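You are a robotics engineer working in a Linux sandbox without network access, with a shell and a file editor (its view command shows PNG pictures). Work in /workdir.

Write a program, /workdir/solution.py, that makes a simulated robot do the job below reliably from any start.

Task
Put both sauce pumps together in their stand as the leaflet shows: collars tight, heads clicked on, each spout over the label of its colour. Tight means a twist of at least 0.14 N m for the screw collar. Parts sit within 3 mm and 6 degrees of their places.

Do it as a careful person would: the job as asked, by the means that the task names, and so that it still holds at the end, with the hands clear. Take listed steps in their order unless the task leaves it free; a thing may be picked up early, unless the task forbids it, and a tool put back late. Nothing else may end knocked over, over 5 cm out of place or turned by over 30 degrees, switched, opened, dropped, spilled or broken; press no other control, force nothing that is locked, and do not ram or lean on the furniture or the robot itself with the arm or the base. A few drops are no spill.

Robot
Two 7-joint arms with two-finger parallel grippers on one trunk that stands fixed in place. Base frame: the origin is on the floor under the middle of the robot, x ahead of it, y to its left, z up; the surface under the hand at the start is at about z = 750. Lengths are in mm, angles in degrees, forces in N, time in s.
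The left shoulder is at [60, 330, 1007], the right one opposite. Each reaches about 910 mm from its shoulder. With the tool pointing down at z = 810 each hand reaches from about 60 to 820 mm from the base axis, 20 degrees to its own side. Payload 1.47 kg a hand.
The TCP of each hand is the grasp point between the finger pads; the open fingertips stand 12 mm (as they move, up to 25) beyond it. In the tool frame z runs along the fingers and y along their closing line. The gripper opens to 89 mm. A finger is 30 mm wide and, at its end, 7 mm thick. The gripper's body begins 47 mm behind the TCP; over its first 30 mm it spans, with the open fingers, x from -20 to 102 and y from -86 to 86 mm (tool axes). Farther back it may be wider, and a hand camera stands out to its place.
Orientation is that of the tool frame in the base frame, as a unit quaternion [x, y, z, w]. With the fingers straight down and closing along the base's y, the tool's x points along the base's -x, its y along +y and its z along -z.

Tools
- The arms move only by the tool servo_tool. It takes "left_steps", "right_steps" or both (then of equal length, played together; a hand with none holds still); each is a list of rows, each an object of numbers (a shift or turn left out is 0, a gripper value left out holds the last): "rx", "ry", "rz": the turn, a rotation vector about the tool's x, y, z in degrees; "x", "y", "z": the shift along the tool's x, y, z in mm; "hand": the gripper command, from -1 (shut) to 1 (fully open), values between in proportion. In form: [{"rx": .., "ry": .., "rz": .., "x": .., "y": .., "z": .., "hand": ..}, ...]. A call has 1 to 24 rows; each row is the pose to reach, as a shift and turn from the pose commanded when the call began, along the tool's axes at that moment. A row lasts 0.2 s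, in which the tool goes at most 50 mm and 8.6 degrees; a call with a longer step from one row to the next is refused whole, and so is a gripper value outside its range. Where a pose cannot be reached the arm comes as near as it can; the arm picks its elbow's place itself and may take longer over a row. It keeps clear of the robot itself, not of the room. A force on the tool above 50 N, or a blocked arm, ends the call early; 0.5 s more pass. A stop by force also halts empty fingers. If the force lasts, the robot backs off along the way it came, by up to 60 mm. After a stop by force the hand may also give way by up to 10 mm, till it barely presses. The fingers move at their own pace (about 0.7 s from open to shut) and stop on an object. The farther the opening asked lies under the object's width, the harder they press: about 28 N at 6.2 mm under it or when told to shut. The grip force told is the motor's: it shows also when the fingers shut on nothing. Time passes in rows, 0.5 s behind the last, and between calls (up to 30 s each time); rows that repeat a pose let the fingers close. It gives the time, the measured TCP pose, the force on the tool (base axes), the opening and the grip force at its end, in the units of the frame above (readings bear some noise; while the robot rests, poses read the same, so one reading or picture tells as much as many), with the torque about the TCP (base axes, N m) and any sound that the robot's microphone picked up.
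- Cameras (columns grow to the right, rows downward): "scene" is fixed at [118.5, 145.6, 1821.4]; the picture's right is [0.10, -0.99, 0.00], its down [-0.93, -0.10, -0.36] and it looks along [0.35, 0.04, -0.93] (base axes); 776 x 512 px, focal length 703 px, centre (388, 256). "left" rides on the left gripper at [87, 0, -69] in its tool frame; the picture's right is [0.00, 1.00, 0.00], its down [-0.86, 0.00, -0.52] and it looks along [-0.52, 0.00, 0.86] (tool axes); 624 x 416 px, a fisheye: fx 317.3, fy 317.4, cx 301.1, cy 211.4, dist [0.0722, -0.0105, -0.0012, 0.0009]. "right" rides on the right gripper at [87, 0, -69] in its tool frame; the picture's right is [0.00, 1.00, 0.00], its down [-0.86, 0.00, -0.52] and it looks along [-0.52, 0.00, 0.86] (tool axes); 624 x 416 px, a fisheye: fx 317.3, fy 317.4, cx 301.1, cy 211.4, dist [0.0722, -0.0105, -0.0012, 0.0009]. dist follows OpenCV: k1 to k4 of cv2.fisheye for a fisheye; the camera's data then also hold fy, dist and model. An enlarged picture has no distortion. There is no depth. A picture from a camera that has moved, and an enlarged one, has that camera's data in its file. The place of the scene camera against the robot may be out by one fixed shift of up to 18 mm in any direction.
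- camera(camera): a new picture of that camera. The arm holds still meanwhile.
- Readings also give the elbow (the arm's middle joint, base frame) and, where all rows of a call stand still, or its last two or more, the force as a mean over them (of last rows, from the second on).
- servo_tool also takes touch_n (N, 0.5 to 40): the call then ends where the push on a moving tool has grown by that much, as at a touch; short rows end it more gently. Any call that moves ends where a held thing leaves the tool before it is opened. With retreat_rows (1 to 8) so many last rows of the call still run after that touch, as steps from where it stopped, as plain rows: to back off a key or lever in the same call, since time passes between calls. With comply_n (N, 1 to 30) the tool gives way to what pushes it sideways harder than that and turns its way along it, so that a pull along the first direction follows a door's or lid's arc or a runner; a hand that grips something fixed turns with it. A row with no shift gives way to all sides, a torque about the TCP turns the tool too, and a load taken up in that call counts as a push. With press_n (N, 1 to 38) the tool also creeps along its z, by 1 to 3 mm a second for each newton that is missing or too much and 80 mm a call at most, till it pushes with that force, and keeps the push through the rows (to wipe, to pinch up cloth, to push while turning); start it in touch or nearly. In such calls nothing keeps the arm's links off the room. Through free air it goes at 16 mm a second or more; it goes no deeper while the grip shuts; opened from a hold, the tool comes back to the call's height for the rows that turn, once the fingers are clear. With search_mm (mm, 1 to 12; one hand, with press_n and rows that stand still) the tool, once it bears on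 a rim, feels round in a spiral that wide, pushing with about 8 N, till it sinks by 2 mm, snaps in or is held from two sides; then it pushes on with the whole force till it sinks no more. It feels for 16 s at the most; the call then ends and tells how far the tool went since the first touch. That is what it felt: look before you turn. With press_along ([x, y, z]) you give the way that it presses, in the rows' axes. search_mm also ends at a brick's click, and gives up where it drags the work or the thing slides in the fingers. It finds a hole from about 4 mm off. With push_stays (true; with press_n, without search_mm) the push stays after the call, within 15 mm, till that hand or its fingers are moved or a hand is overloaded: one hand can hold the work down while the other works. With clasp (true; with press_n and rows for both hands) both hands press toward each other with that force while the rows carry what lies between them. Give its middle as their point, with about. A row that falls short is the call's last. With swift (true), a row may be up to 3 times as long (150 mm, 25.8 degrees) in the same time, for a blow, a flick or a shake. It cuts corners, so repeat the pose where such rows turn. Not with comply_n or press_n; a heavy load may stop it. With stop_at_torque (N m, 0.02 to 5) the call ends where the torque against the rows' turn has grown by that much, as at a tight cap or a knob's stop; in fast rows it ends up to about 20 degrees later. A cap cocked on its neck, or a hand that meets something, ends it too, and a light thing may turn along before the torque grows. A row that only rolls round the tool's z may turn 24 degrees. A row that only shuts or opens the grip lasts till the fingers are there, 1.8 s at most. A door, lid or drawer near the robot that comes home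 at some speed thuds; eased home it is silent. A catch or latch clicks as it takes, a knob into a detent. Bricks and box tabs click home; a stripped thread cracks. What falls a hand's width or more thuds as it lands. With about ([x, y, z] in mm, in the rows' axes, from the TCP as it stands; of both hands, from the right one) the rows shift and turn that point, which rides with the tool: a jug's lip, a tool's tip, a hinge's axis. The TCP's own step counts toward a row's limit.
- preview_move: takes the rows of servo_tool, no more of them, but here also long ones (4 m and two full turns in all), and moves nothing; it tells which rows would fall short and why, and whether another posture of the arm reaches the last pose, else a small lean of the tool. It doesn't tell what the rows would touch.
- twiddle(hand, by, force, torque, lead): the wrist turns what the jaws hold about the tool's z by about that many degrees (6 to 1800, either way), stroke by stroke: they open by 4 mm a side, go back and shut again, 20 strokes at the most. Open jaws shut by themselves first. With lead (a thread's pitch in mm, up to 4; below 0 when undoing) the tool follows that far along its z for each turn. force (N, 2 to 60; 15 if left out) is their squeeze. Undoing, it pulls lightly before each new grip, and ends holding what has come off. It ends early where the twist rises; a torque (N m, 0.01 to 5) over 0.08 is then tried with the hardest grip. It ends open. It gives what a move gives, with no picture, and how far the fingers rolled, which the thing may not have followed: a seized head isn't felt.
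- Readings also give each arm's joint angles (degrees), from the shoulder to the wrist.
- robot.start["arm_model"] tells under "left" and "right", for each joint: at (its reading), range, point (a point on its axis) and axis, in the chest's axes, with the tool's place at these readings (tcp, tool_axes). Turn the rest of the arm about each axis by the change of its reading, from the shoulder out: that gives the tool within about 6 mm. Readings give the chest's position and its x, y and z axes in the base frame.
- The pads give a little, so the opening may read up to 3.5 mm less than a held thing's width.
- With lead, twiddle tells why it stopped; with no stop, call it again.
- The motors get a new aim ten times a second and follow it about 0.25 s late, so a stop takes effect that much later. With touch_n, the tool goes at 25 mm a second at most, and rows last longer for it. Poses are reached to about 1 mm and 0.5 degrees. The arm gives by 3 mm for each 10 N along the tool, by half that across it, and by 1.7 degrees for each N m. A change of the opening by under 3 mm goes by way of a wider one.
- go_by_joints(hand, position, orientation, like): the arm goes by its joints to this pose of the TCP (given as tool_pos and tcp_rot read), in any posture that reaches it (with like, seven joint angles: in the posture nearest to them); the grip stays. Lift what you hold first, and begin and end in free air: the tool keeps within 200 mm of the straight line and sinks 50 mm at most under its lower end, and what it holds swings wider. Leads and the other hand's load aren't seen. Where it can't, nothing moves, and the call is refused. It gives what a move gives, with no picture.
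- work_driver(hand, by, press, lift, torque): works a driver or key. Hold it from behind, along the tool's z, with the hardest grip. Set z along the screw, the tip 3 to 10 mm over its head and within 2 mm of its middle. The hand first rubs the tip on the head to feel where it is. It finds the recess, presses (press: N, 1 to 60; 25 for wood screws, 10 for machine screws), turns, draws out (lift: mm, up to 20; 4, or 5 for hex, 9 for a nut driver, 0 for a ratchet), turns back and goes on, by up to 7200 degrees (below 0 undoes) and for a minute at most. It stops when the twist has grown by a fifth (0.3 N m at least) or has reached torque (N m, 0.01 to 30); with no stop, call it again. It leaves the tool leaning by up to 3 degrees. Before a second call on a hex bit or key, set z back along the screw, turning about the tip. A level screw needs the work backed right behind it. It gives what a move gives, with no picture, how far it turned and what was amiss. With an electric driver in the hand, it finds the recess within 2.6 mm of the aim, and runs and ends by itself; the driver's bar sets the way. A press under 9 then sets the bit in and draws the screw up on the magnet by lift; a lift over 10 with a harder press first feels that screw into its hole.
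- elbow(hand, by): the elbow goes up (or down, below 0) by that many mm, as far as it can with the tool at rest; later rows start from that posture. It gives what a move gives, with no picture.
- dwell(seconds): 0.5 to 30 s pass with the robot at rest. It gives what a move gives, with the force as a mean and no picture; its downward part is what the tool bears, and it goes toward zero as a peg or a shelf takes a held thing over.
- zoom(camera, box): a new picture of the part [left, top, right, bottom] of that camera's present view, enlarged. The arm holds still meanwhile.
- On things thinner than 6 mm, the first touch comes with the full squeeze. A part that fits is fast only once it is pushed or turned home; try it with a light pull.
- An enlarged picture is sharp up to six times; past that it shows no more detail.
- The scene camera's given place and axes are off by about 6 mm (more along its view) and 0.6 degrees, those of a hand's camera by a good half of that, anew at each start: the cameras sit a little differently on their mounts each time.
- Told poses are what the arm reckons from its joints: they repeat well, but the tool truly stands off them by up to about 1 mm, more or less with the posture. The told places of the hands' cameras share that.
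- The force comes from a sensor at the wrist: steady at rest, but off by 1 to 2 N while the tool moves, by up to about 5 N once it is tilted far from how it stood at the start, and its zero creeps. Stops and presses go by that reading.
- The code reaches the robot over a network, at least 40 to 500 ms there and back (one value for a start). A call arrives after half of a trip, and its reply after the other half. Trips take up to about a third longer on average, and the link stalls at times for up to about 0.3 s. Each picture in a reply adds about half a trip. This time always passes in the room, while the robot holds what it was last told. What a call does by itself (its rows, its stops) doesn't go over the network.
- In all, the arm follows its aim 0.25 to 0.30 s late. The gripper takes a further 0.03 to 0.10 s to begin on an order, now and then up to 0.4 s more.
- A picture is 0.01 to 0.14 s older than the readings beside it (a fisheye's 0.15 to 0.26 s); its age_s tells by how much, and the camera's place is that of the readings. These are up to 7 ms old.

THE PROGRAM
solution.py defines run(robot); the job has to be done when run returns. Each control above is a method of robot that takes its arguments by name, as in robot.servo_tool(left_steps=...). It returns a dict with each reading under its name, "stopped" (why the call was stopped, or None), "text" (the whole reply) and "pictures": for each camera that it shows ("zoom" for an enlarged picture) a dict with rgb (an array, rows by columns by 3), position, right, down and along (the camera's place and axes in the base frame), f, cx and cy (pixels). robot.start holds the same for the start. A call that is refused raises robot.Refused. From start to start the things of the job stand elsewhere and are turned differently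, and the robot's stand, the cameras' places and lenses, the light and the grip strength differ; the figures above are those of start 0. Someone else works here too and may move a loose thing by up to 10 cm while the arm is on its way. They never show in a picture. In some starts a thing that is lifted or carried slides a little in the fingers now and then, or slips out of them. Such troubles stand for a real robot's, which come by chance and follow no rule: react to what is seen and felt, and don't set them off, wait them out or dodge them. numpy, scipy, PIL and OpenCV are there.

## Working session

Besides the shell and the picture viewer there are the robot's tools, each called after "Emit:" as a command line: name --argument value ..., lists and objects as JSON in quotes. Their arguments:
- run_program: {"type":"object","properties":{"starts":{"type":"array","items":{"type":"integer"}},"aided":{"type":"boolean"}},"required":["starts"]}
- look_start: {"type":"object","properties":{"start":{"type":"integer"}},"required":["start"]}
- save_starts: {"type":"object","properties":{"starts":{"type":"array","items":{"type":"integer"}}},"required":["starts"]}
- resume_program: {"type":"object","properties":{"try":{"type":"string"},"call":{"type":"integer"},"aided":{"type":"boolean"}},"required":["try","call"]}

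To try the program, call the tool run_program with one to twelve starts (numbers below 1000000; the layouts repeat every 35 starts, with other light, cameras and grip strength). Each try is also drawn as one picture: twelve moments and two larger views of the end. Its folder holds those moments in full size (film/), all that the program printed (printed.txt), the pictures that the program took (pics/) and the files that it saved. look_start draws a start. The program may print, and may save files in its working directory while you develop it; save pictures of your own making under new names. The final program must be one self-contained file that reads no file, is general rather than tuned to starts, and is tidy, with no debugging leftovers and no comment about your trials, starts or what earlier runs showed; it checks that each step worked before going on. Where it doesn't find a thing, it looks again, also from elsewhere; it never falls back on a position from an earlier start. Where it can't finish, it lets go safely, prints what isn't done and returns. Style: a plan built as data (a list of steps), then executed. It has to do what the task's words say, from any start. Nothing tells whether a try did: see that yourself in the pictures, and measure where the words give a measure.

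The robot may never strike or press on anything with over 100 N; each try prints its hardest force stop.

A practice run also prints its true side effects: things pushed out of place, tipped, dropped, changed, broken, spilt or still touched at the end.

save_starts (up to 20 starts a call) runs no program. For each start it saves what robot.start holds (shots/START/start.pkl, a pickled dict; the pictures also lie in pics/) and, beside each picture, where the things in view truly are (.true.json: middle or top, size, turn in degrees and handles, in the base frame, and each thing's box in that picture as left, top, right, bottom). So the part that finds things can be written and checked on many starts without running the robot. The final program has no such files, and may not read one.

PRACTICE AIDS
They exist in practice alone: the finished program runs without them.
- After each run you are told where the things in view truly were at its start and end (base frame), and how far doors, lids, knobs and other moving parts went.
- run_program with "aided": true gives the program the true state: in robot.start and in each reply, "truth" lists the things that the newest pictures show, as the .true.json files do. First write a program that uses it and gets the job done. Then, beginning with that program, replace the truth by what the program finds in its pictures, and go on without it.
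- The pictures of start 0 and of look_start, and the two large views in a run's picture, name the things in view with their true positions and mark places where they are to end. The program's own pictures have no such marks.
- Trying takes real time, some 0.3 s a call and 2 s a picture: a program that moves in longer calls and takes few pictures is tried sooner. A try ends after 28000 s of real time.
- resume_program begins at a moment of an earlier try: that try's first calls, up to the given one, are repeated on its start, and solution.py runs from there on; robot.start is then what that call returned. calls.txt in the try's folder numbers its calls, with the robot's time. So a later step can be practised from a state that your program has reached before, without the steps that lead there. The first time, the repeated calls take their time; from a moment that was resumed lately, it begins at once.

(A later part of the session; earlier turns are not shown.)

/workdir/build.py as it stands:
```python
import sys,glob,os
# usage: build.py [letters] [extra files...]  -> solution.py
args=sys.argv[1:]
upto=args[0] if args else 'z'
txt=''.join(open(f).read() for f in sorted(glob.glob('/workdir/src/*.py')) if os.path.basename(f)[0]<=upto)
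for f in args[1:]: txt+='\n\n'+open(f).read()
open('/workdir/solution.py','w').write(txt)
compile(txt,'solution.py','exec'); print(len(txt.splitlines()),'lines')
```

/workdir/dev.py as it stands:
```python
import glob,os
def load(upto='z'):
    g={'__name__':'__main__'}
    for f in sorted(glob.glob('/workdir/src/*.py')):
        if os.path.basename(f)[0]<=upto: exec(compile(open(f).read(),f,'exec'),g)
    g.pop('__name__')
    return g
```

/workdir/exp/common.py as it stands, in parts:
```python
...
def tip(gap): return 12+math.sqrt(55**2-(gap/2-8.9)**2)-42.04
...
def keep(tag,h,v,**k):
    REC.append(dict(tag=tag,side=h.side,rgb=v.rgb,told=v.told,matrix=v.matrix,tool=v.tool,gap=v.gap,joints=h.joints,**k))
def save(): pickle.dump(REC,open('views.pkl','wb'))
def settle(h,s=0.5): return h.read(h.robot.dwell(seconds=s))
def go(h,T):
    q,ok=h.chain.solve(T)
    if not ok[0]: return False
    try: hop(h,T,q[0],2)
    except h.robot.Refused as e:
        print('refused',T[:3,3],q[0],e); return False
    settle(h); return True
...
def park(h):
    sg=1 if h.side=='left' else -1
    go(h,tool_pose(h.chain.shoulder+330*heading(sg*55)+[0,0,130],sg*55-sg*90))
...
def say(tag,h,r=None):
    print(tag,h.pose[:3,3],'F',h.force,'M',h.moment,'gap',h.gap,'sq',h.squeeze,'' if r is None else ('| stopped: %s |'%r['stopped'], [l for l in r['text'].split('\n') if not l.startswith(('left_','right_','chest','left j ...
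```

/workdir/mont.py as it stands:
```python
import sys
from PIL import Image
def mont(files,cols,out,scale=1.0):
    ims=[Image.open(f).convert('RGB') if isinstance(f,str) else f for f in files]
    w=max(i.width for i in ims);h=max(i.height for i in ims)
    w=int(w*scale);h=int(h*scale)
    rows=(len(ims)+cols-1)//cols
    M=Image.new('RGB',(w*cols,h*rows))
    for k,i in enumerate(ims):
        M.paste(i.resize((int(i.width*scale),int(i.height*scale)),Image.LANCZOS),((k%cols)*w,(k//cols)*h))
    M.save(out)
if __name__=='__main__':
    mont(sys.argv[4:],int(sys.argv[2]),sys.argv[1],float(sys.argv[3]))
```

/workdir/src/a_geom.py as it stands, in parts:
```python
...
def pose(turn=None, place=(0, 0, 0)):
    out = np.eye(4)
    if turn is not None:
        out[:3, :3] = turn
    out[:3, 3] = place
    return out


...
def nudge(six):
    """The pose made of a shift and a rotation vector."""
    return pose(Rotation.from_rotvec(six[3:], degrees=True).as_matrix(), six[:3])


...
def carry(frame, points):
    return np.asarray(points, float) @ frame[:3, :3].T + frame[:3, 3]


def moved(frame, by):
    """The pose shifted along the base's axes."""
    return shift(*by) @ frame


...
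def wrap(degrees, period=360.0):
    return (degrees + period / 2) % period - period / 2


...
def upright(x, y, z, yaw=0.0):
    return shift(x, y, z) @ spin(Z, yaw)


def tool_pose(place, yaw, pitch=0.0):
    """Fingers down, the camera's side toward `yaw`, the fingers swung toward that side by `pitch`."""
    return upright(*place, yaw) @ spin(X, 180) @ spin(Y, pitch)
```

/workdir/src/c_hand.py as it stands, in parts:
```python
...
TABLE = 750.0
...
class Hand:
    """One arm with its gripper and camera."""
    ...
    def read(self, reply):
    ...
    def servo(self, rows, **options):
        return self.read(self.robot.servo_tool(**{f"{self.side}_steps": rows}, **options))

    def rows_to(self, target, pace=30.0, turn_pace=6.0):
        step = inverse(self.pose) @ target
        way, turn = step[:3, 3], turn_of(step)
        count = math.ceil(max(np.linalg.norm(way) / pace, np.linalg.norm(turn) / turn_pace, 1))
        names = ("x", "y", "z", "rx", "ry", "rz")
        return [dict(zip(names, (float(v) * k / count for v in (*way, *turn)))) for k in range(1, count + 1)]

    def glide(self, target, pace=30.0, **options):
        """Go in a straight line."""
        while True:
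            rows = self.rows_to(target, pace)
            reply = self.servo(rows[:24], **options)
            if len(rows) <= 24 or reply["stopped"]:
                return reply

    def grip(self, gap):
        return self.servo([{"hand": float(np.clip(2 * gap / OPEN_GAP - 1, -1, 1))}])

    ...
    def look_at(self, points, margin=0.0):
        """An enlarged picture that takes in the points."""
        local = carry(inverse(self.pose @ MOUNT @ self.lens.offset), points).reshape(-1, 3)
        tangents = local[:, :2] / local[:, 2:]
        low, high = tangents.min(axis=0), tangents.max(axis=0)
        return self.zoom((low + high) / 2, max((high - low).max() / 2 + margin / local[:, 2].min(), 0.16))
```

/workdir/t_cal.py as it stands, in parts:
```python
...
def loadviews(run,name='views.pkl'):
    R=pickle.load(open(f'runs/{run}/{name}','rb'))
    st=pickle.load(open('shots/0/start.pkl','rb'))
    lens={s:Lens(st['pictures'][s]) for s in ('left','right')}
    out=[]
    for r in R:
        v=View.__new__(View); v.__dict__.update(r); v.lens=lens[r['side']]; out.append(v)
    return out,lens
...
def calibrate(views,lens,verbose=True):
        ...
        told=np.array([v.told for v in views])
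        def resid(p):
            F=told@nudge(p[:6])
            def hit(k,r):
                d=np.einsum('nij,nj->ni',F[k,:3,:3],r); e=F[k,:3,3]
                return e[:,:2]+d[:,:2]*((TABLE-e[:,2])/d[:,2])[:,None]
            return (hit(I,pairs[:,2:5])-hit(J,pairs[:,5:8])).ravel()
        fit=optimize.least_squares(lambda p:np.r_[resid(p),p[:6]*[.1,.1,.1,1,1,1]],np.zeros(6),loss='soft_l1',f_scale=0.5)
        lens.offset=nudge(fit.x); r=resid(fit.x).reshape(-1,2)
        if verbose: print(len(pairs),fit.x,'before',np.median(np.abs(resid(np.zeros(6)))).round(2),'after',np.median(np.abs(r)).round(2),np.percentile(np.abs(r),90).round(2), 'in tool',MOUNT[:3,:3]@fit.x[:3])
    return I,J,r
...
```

View /workdir/v/a.png

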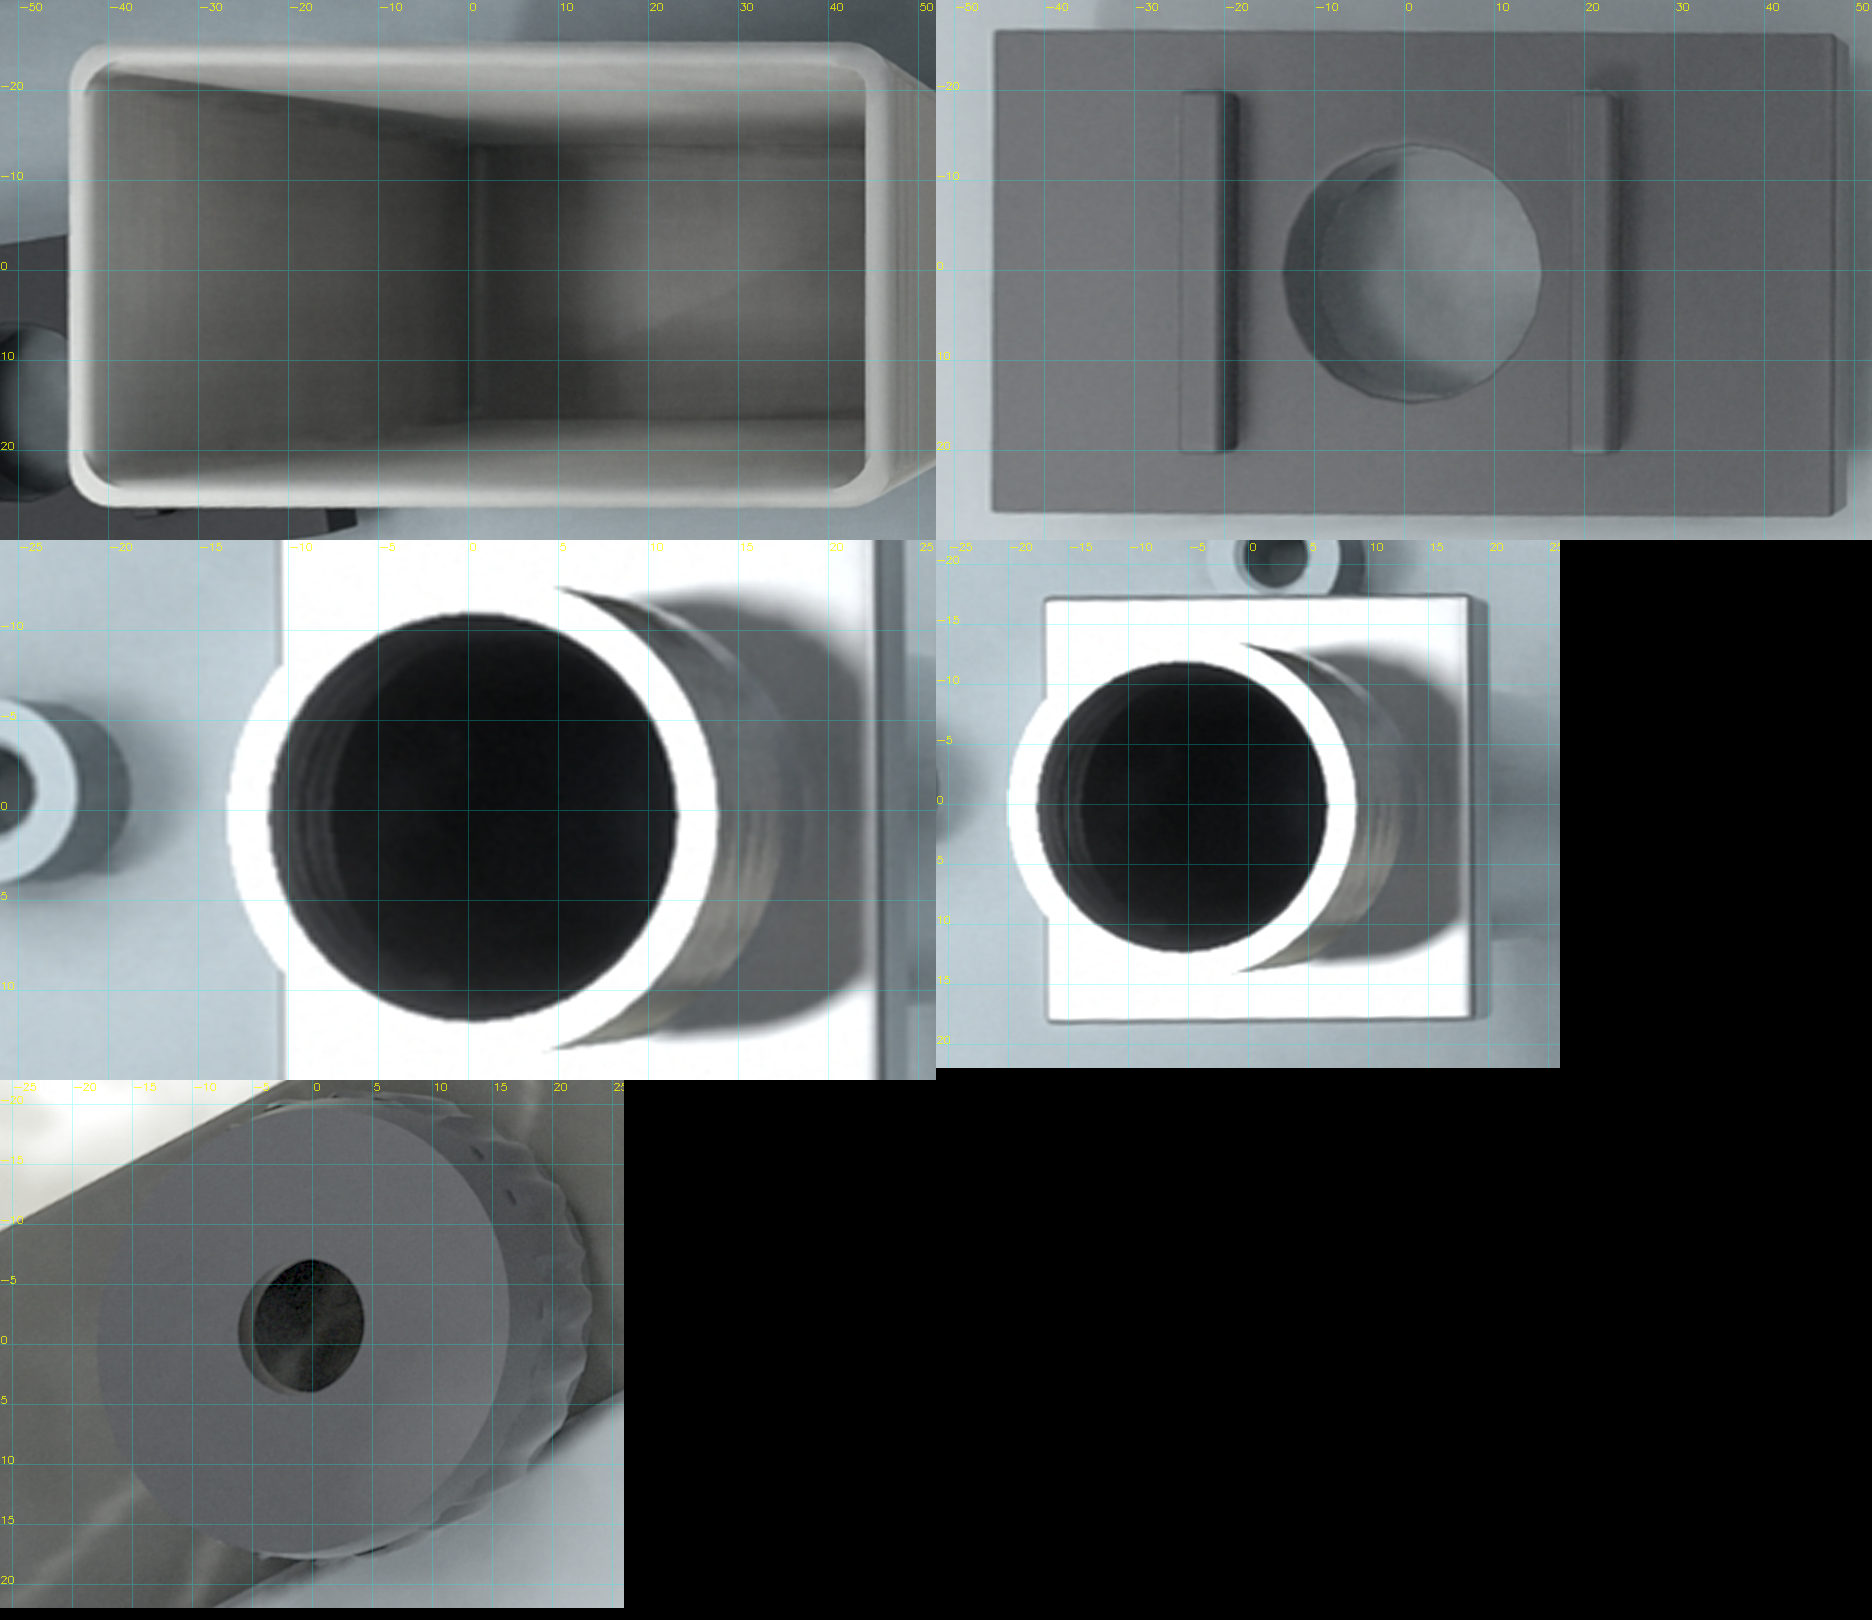

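View /workdir/v/b.png

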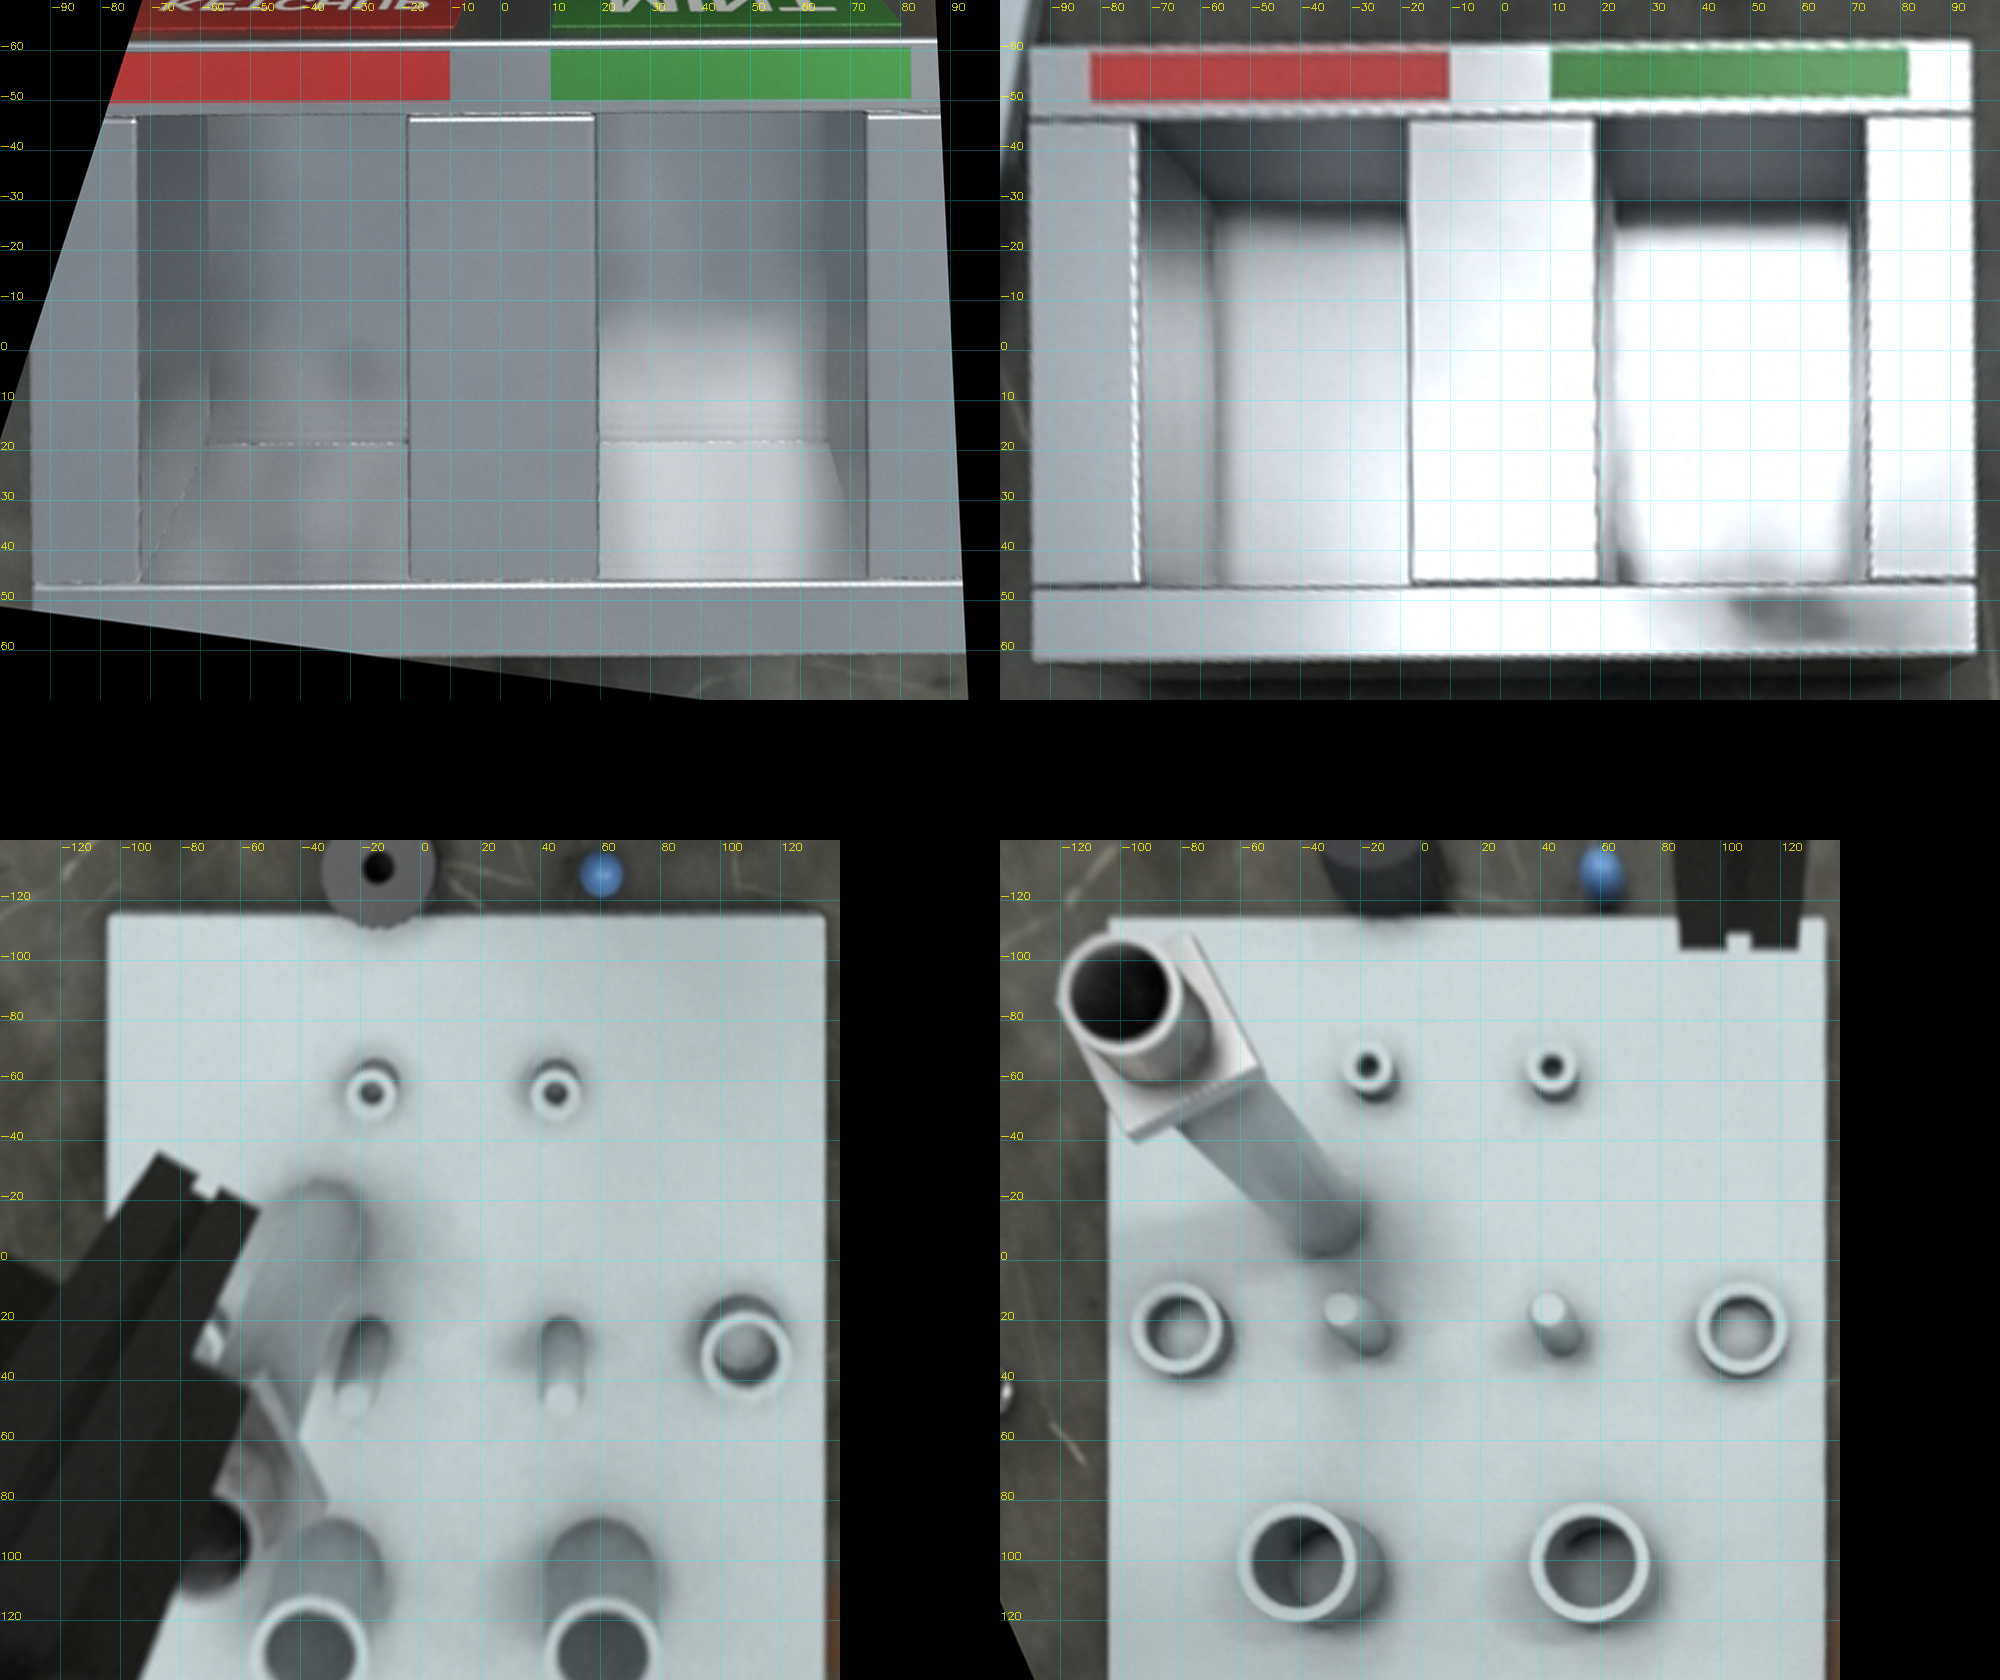

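```bash
cd /workdir && python3 - <<'E'
s=open('t_cal.py').read()
s=s.replace("        lens.offset=nudge(fit.x);","""        def res2(p):
            F=told@nudge(p[:6])
            def hit(k,r):
                d=np.einsum('nij,nj->ni',F[k,:3,:3],r*[1/(1+p[6]/100),1/(1+p[6]/100),1]); e=F[k,:3,3]
                return e[:,:2]+d[:,:2]*((TABLE-e[:,2])/d[:,2])[:,None]
            return (hit(I,pairs[:,2:5])-hit(J,pairs[:,5:8])).ravel()
        if search==4 and verbose:
            f2=optimize.least_squares(lambda p:np.r_[res2(p),p*[.1,.1,.1,1,1,1,.1]],np.zeros(7),loss='soft_l1',f_scale=0.5)
            print('  with f',f2.x,np.median(np.abs(res2(f2.x))).round(3),np.sqrt(np.diag(np.linalg.inv(f2.jac.T@f2.jac)))*0.15)
        lens.offset=nudge(fit.x);""")
open('t_cal.py','w').write(s)
E
python3 - <<'E'
from t_cal import *
for run in ['009_start2','007_start2','007_start14']:
  V,lens=loadviews(run)
  for s in lens: print(run,s); calibrate([v for v in V if v.side==s and v.tag in('survey','over')],lens[s])
E
```

```text
009_start2 left
241 [ 2.47 -0.61  3.86 -0.07 -0.28 -0.29] before 1.06 after 0.14 0.31 in tool [-1.47  2.47  3.62]
  with f [ 2.52 -0.82  3.14 -0.1  -0.29 -0.29  0.22] 0.116 [0.05 0.09 0.19 0.01 0.01 0.   0.06]
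253 [ 2.45 -0.61  3.89 -0.07 -0.28 -0.3 ] before 1.08 after 0.11 0.24 in tool [-1.49  2.45  3.64]
009_start2 right
463 [-0.75  1.34 -5.16  0.07  0.05 -0.25] before 1.76 after 0.11 0.3 in tool [ 1.52 -0.75 -5.11]
  with f [-0.69  1.48 -4.38  0.1   0.04 -0.25 -0.22] 0.088 [0.04 0.06 0.16 0.01 0.01 0.   0.04]
489 [-0.72  1.3  -5.15  0.07  0.04 -0.26] before 1.75 after 0.09 0.28 in tool [ 1.55 -0.72 -5.08]
007_start2 left
563 [ 2.96 -0.26  4.11 -0.03 -0.33 -0.32] before 1.13 after 0.26 0.63 in tool [-1.9   2.96  3.65]
  with f [ 2.91 -0.23  4.73 -0.02 -0.32 -0.32 -0.18] 0.233 [0.02 0.03 0.05 0.   0.   0.   0.01]
519 [ 2.94 -0.24  4.03 -0.03 -0.32 -0.32] before 1.11 after 0.24 0.6 in tool [-1.88  2.94  3.57]
007_start2 right
1327 [-0.57  0.98 -4.36  0.06 -0.   -0.28] before 1.55 after 0.22 0.65 in tool [ 1.41 -0.57 -4.24]
  with f [-0.49  0.96 -4.76  0.05 -0.01 -0.27  0.11] 0.213 [0.02 0.02 0.04 0.   0.   0.   0.01]
1412 [-0.54  0.96 -4.37  0.05 -0.   -0.28] before 1.58 after 0.22 0.65 in tool [ 1.44 -0.54 -4.24]
007_start14 left
585 [-3.52 -2.27 -5.06 -0.34 -0.12 -0.16] before 2.5 after 0.52 1.18 in tool [ 4.56 -3.52 -3.16]
  with f [-3.53 -2.1  -3.81 -0.31 -0.13 -0.17 -0.27] 0.541 [0.03 0.03 0.08 0.   0.   0.   0.02]
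612 [-3.55 -2.21 -5.05 -0.33 -0.12 -0.16] before 2.72 after 0.54 1.13 in tool [ 4.5  -3.55 -3.18]
007_start14 right
1075 [-0.28  3.94 -5.36 -0.01 -0.25  0.08] before 1.66 after 0.21 0.72 in tool [-0.61 -0.28 -6.63]
  with f [-0.41  3.64 -4.09 -0.06 -0.23  0.08 -0.41] 0.204 [0.02 0.02 0.05 0.   0.   0.   0.01]
1165 [-0.3   3.87 -5.5  -0.02 -0.24  0.08] before 1.75 after 0.19 0.68 in tool [-0.47 -0.3  -6.7 ]
```

```bash
cd /workdir
cat > exp/asm1.py <<'E'
def run(robot):
  try:
    H={s:Hand(robot,s) for s in ('left','right')}
    L,R=H['left'],H['right']
    for h in H.values():
        T=h.pose.copy(); T[2,3]=1120
        rows=h.rows_to(T); rows[0]['hand']=-1
        h.servo(rows)
    for h in H.values(): park(h)
    S=upright(656.2,205,750,-97.2); P=carry(S,[-46,0,0])[:2]
    def exact(h,T):
        h.glide(T); settle(h); h.glide(T); settle(h)
    def pick(h,p,yaw,w,ground,up):
        z=ground+up+tip(w)
        go(h,tool_pose((*p,1000),yaw)); h.grip(w+20)
        T=tool_pose((*p,z),yaw)
        exact(h,moved(T,(0,0,20))); r=h.glide(T,touch_n=6)
        r=h.grip(w-8); say('grip',h)
        h.glide(tool_pose((*p,1000),yaw))
    def put(h,name,p,yaw,w,up,z0,z1,force=4,opening=14):
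        go(h,tool_pose((*p,1000),yaw)); 
        exact(h,tool_pose((*p,z0+up+tip(w)),yaw)); keep('hover '+name,h,h.look_at([[*p,z0+10]],60))
        r=h.glide(tool_pose((*p,z1+up+tip(w)),yaw),touch_n=force); say(name,h,r); print('   foot at',h.pose[2,3]-up-tip(w))
        if opening:
            r=h.grip(w+opening); say('open',h,r); h.glide(tool_pose((*p,990),yaw)); settle(h); keep('done '+name,h,h.look_at([[*p,850]],50))
    pick(L,(703.4,465.3),4,52,758,70); put(L,'jar',P,-7.2,52,70,808,748)
    pick(L,(593,436),13,54,758,7); put(L,'lid',P,-7.2,54,7,852,828)
    pick(L,(590,-63),62,27,758,95); put(L,'barrel',P,-7.2,27,95,862,752)
    pick(L,(476,-155),90,14,750,2); put(L,'ball',P,-7.2,14,2,880,867)
    pick(L,(514,74),-20,19,750,48); put(L,'spring',P,-7.2,19,48,878,821)
    pick(L,(538,173),90,10,750,52); put(L,'plunger',P,-7.2,10,52,878,820)
    park(L)
    pick(R,(571+23*math.cos(math.radians(145)),-318+23*math.sin(math.radians(145))),-35,33,750,10); put(R,'relay',(530,150),-90,33,10,765,748)
    park(R)
    pick(L,(472,-83),100,38,750,5); put(L,'collar',P,-97,38,5,925,848,opening=0)
  finally: save()
E
python3 - <<'E'
s=open('exp/common.py').read()
s=s.replace("""('| stopped: %s |'%r['stopped'], [l for l in r['text'].split('\\n') if not l.startswith(('left_','right_','chest','left joints','right joints'))]))""","""[l.replace("; the commanded pose now lies on the row's line, as far along as the tool got",'') for l in r['text'].split('\\n') if not l.startswith(('left_','right_','chest','left joints','right joints','clock'))])""")
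open('exp/common.py','w').write(s)
E
python3 build.py c exp/common.py exp/asm1.py
```

```text
353 lines
```

Emit:
run_program --starts '[2]' --aided true

```text
start 2: the program ran to its end; ended at 317 s after 182 calls; force stops 0; side effects: sp collar green is still touched; picture: runs/010_start2/film.png
truly, at the start (base frame, mm): pump stand middle [656.0, 205.0, 774.0], turned -97.0 degrees; sauce jar middle [729.0, 576.0, 800.0], turned -52.0 degrees; jar lid middle [598.0, 541.0, 767.0], turned 105.0 degrees; pump barrel middle [590.0, -63.0, 811.0], turned -28.0 degrees; valve ball middle [476.0, -155.0, 757.0], turned 75.0 degrees; pump spring middle [514.0, 74.0, 781.0], turned -9.0 degrees; pump plunger middle [538.0, 173.0, 784.0], turned -105.0 degrees; sauce jar middle [703.0, 465.0, 802.0], turned -86.0 degrees; jar lid middle [593.0, 436.0, 767.0], turned -77.0 degrees; pump barrel middle [783.0, -350.0, 766.0], turned 5.0 degrees; valve ball middle [764.0, -81.0, 757.0], turned -24.0 degrees; pump spring middle [646.0, 56.0, 781.0], turned -100.0 degrees; pump plunger middle [655.0, -284.0, 758.0], turned 176.0 degrees; screw collar middle [784.0, 190.0, 758.0], turned 81.0 degrees; red pump head middle [571.0, -318.0, 762.0], turned 55.0 degrees; screw collar middle [472.0, -83.0, 762.0], turned 120.0 degrees
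truly, at the end (base frame, mm): pump stand middle [656.0, 205.0, 774.0], turned -97.0 degrees; sauce jar middle [729.0, 576.0, 800.0], turned -52.0 degrees; jar lid middle [598.0, 541.0, 767.0], turned 105.0 degrees; pump barrel middle [662.0, 252.0, 811.0], turned -97.0 degrees; valve ball middle [662.0, 252.0, 767.0], turned -177.0 degrees; pump spring middle [661.0, 252.0, 798.0], turned -5.0 degrees; pump plunger middle [661.0, 252.0, 863.0], turned 157.0 degrees; sauce jar middle [712.0, 452.0, 802.0], turned -92.0 degrees; jar lid middle [662.0, 251.0, 801.0], turned -97.0 degrees; pump barrel middle [783.0, -350.0, 766.0], turned 5.0 degrees; valve ball middle [764.0, -81.0, 757.0], turned -24.0 degrees; pump spring middle [646.0, 56.0, 781.0], turned -100.0 degrees; pump plunger middle [655.0, -284.0, 758.0], turned 176.0 degrees; screw collar middle [784.0, 190.0, 758.0], turned 81.0 degrees; red pump head middle [531.0, 128.0, 762.0], turned 0.0 degrees; screw collar middle [663.0, 250.0, 892.0], turned -80.0 degrees
grip [703.2 465.2 850.2] F [ 0.3 -0.4  0.1] M [ 0.03  0.06 -0.01] gap 52.1 sq 23.5 
jar [661.7 251.  839.4] F [ 0.  -0.3  0.1] M [0.03 0.01 0.  ] gap 44.5 sq 0.0 []
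   foot at 747.1658189925466
open [661.7 252.  839.6] F [-0.1  0.1 -0.2] M [-0.02  0.   -0.01] gap 66.3 sq 0.1 []
grip [592.9 435.7 786.7] F [0.2 0.  0.2] M [0.   0.04 0.  ] gap 54.0 sq 23.4 
lid [661.6 251.1 856.9] F [ 0.3 -0.2 -0.4] M [ 0.03  0.02 -0.01] gap 54.0 sq 23.6 []
   foot at 828.0035965819734
open [661.1 251.1 856.9] F [ 0.  -0.2 -0.2] M [ 0.04  0.   -0.01] gap 68.0 sq 0.1 []
grip [591.1 -63.2 877.9] F [ 0.1 -0.4 -0.1] M [ 0.06  0.01 -0.01] gap 26.8 sq 23.7 
barrel [662.6 251.1 877.7] F [ 0.7 -0.2  0.2] M [ 0.05 -0.01  0.  ] gap 26.8 sq 23.6 ['stopped in row 4 (left hand): the force on the tool changed by as much as was asked']
   foot at 757.9327012159877
open [661.6 250.7 877.7] F [ 0.2 -0.3 -0.3] M [ 0.05  0.03 -0.01] gap 41.2 sq 0.1 []
grip [ 476.2 -155.1  782.4] F [0.7 0.5 2.3] M [ 0.02  0.04 -0.01] gap 12.7 sq 14.4 
ball [662.2 250.3 893.9] F [ 0.5 -0.4 -0.4] M [0.04 0.08 0.01] gap 12.7 sq 14.1 []
   foot at 866.9728279788745
open [661.9 250.7 894.2] F [ 0.5 -0.3 -0.1] M [0.06 0.07 0.  ] gap 27.6 sq 0.1 ['heard: thud']
grip [513.5  74.5 823.1] F [ 0.5 -0.4  0.2] M [0.05 0.06 0.01] gap 19.2 sq 17.9 
spring [662.3 251.1 894.1] F [ 0.5 -0.2 -0.2] M [0.08 0.08 0.01] gap 19.2 sq 18.6 []
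   foot at 821.143272824649
open [662.2 251.1 894. ] F [ 0.6 -0.5 -0.3] M [0.08 0.09 0.  ] gap 33.2 sq 0.0 []
grip [537.5 172.9 827.1] F [ 0.8 -0.2 -0.3] M [ 0.03  0.13 -0.01] gap 10.1 sq 21.1 
plunger [662.2 251.3 906.7] F [0.7 0.1 0.1] M [0.03 0.1  0.01] gap 10.1 sq 21.1 ['stopped in row 2 (left hand): the force on the tool changed by as much as was asked']
   foot at 829.8784469778699
open [662.3 251.2 906.6] F [ 0.9 -0.2 -0.3] M [0.02 0.13 0.01] gap 23.6 sq 0.1 []
grip [ 552.5 -304.2  784.3] F [-0.4 -0.1  0.1] M [ 0.02 -0.07  0.01] gap 32.9 sq 18.7 
relay [530.3 151.1 784.6] F [-1.5 -0.6  3. ] M [ 0.01 -0.04  0.01] gap 32.9 sq 18.7 []
   foot at 750.1676216785057
open [530.4 150.6 782.4] F [-0.7 -0.3  0.1] M [ 0.05 -0.1   0.01] gap 47.7 sq 0.0 []
grip [473.9 -83.3 781.5] F [2.7 0.  3.4] M [ 0.09 -0.03 -0.02] gap 38.8 sq 19.6 
collar [662.1 250.8 910.6] F [ 0.4 -0.4  0.3] M [0.06 0.07 0.01] gap 38.8 sq 20.3 ['stopped in row 3 (left hand): the force on the tool changed by as much as was asked']
   foot at 881.5753165180818
```

```bash
cd /workdir; cat runs/010_start2/printed.txt | cut -c1-260; tail -2 runs/010_start2/calls.txt; cat > showrec.py <<'E'
import pickle,sys
from PIL import Image,ImageDraw
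from mont import mont
R=pickle.load(open(f'runs/{sys.argv[1]}/views.pkl','rb'))
ims=[]
for k,r in enumerate(R):
    if len(sys.argv)>4 and not any(w in r['tag'] for w in sys.argv[4:]): continue
    im=Image.fromarray(r['rgb']); ImageDraw.Draw(im).text((5,5),f"{k} {r['tag']}",fill=(255,255,0),font_size=28); ims.append(im)
mont(ims,int(sys.argv[2]),'v/a.png',float(sys.argv[3]))
E
python3 showrec.py 010_start2 5 0.5
```

```text
grip [703.2 465.2 850.2] F [ 0.3 -0.4  0.1] M [ 0.03  0.06 -0.01] gap 52.1 sq 23.5 
jar [661.7 251.  839.4] F [ 0.  -0.3  0.1] M [0.03 0.01 0.  ] gap 44.5 sq 0.0 []
   foot at 747.1658189925466
open [661.7 252.  839.6] F [-0.1  0.1 -0.2] M [-0.02  0.   -0.01] gap 66.3 sq 0.1 []
grip [592.9 435.7 786.7] F [0.2 0.  0.2] M [0.   0.04 0.  ] gap 54.0 sq 23.4 
lid [661.6 251.1 856.9] F [ 0.3 -0.2 -0.4] M [ 0.03  0.02 -0.01] gap 54.0 sq 23.6 []
   foot at 828.0035965819734
open [661.1 251.1 856.9] F [ 0.  -0.2 -0.2] M [ 0.04  0.   -0.01] gap 68.0 sq 0.1 []
grip [591.1 -63.2 877.9] F [ 0.1 -0.4 -0.1] M [ 0.06  0.01 -0.01] gap 26.8 sq 23.7 
barrel [662.6 251.1 877.7] F [ 0.7 -0.2  0.2] M [ 0.05 -0.01  0.  ] gap 26.8 sq 23.6 ['stopped in row 4 (left hand): the force on the tool changed by as much as was asked']
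   foot at 757.9327012159877
open [661.6 250.7 877.7] F [ 0.2 -0.3 -0.3] M [ 0.05  0.03 -0.01] gap 41.2 sq 0.1 []
grip [ 476.2 -155.1  782.4] F [0.7 0.5 2.3] M [ 0.02  0.04 -0.01] gap 12.7 sq 14.4 
ball [662.2 250.3 893.9] F [ 0.5 -0.4 -0.4] M [0.04 0.08 0.01] gap 12.7 sq 14.1 []
   foot at 866.9728279788745
open [661.9 250.7 894.2] F [ 0.5 -0.3 -0.1] M [0.06 0.07 0.  ] gap 27.6 sq 0.1 ['heard: thud']
grip [513.5  74.5 823.1] F [ 0.5 -0.4  0.2] M [0.05 0.06 0.01] gap 19.2 sq 17.9 
spring [662.3 251.1 894.1] F [ 0.5 -0.2 -0.2] M [0.08 0.08 0.01] gap 19.2 sq 18.6 []
   foot at 821.143272824649
open [662.2 251.1 894. ] F [ 0.6 -0.5 -0.3] M [0.08 0.09 0.  ] gap 33.2 sq 0.0 []
grip [537.5 172.9 827.1] F [ 0.8 -0.2 -0.3] M [ 0.03  0.13 -0.01] gap 10.1 sq 21.1 
plunger [662.2 251.3 906.7] F [0.7 0.1 0.1] M [0.03 0.1  0.01] gap 10.1 sq 21.1 ['stopped in row 2 (left hand): the force on the tool changed by as much as was asked']
   foot at 829.8784469778699
open [662.3 251.2 906.6] F [ 0.9 -0.2 -0.3] M [0.02 0.13 0.01] gap 23.6 sq 0.1 []
grip [ 552.5 -304.2  784.3] F [-0.4 -0.1  0.1] M [ 0.02 -0.07  0.01] gap 32.9 sq 18.7 
relay [530.3 151.1 784.6] F [-1.5 -0.6  3. ] M [ 0.01 -0.04  0.01] gap 32.9 sq 18.7 []
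   foot at 750.1676216785057
open [530.4 150.6 782.4] F [-0.7 -0.3  0.1] M [ 0.05 -0.1   0.01] gap 47.7 sq 0.0 []
grip [473.9 -83.3 781.5] F [2.7 0.  3.4] M [ 0.09 -0.03 -0.02] gap 38.8 sq 19.6 
collar [662.1 250.8 910.6] F [ 0.4 -0.4  0.3] M [0.06 0.07 0.01] gap 38.8 sq 20.3 ['stopped in row 3 (left hand): the force on the tool changed by as much as was asked']
   foot at 881.5753165180818
181 313.6 s zoom
182 316.9 s servo_tool
```

View /workdir/v/a.png

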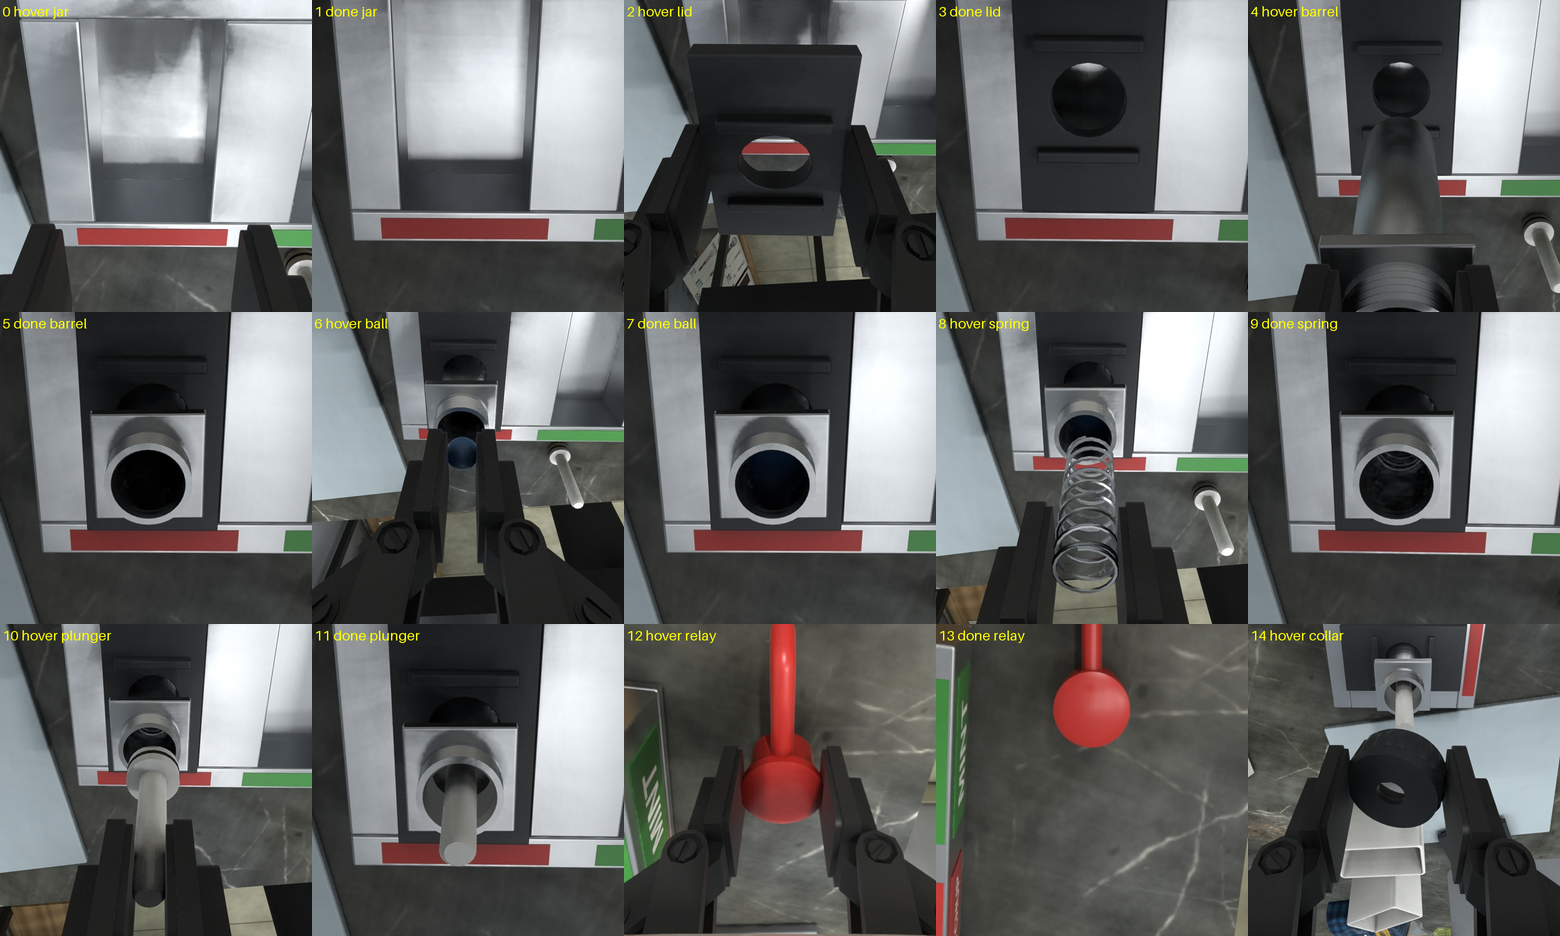

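```bash
cd /workdir
python3 - <<'E'
s=open('exp/asm1.py').read()
s=s.replace("""        h.glide(tool_pose((*p,1000),yaw))
    def put""","""        r=h.glide(tool_pose((*p,1000),yaw)); say('lift',h,r); settle(h)
        if h.gap<w-3:
            r=robot.camera(camera=h.side); t=min(r['truth'],key=lambda t:np.linalg.norm(np.array(t['centre'][:2])-p)); print(t)
            pick(h,t['centre'][:2],wrap(t['yaw']+90,180),w,ground,up)
    def put""")
s=s.replace("pick(L,(472,-83),100,38,750,5); put(L,'collar',P,-97,38,5,925,848,opening=0)","pick(L,(472,-83),100,38,750,5); put(L,'level',(500,280),0,38,5,765,746); pick(L,(500,280),0,38,750,4); put(L,'collar',P,-97,38,4,925,848,opening=0)")
s=s.replace("put(L,'lid',P,-7.2,54,7,852,828)","put(L,'lid',P,-7.2,54,7,856,835)").replace("95,862,752)","95,866,758)").replace("2,880,867)","2,884,871)").replace("48,878,821)","48,882,825)").replace("52,878,820)","52,882,826)")
open('exp/asm1.py','w').write(s)
E
python3 build.py c exp/common.py exp/asm1.py
```

```text
356 lines
```

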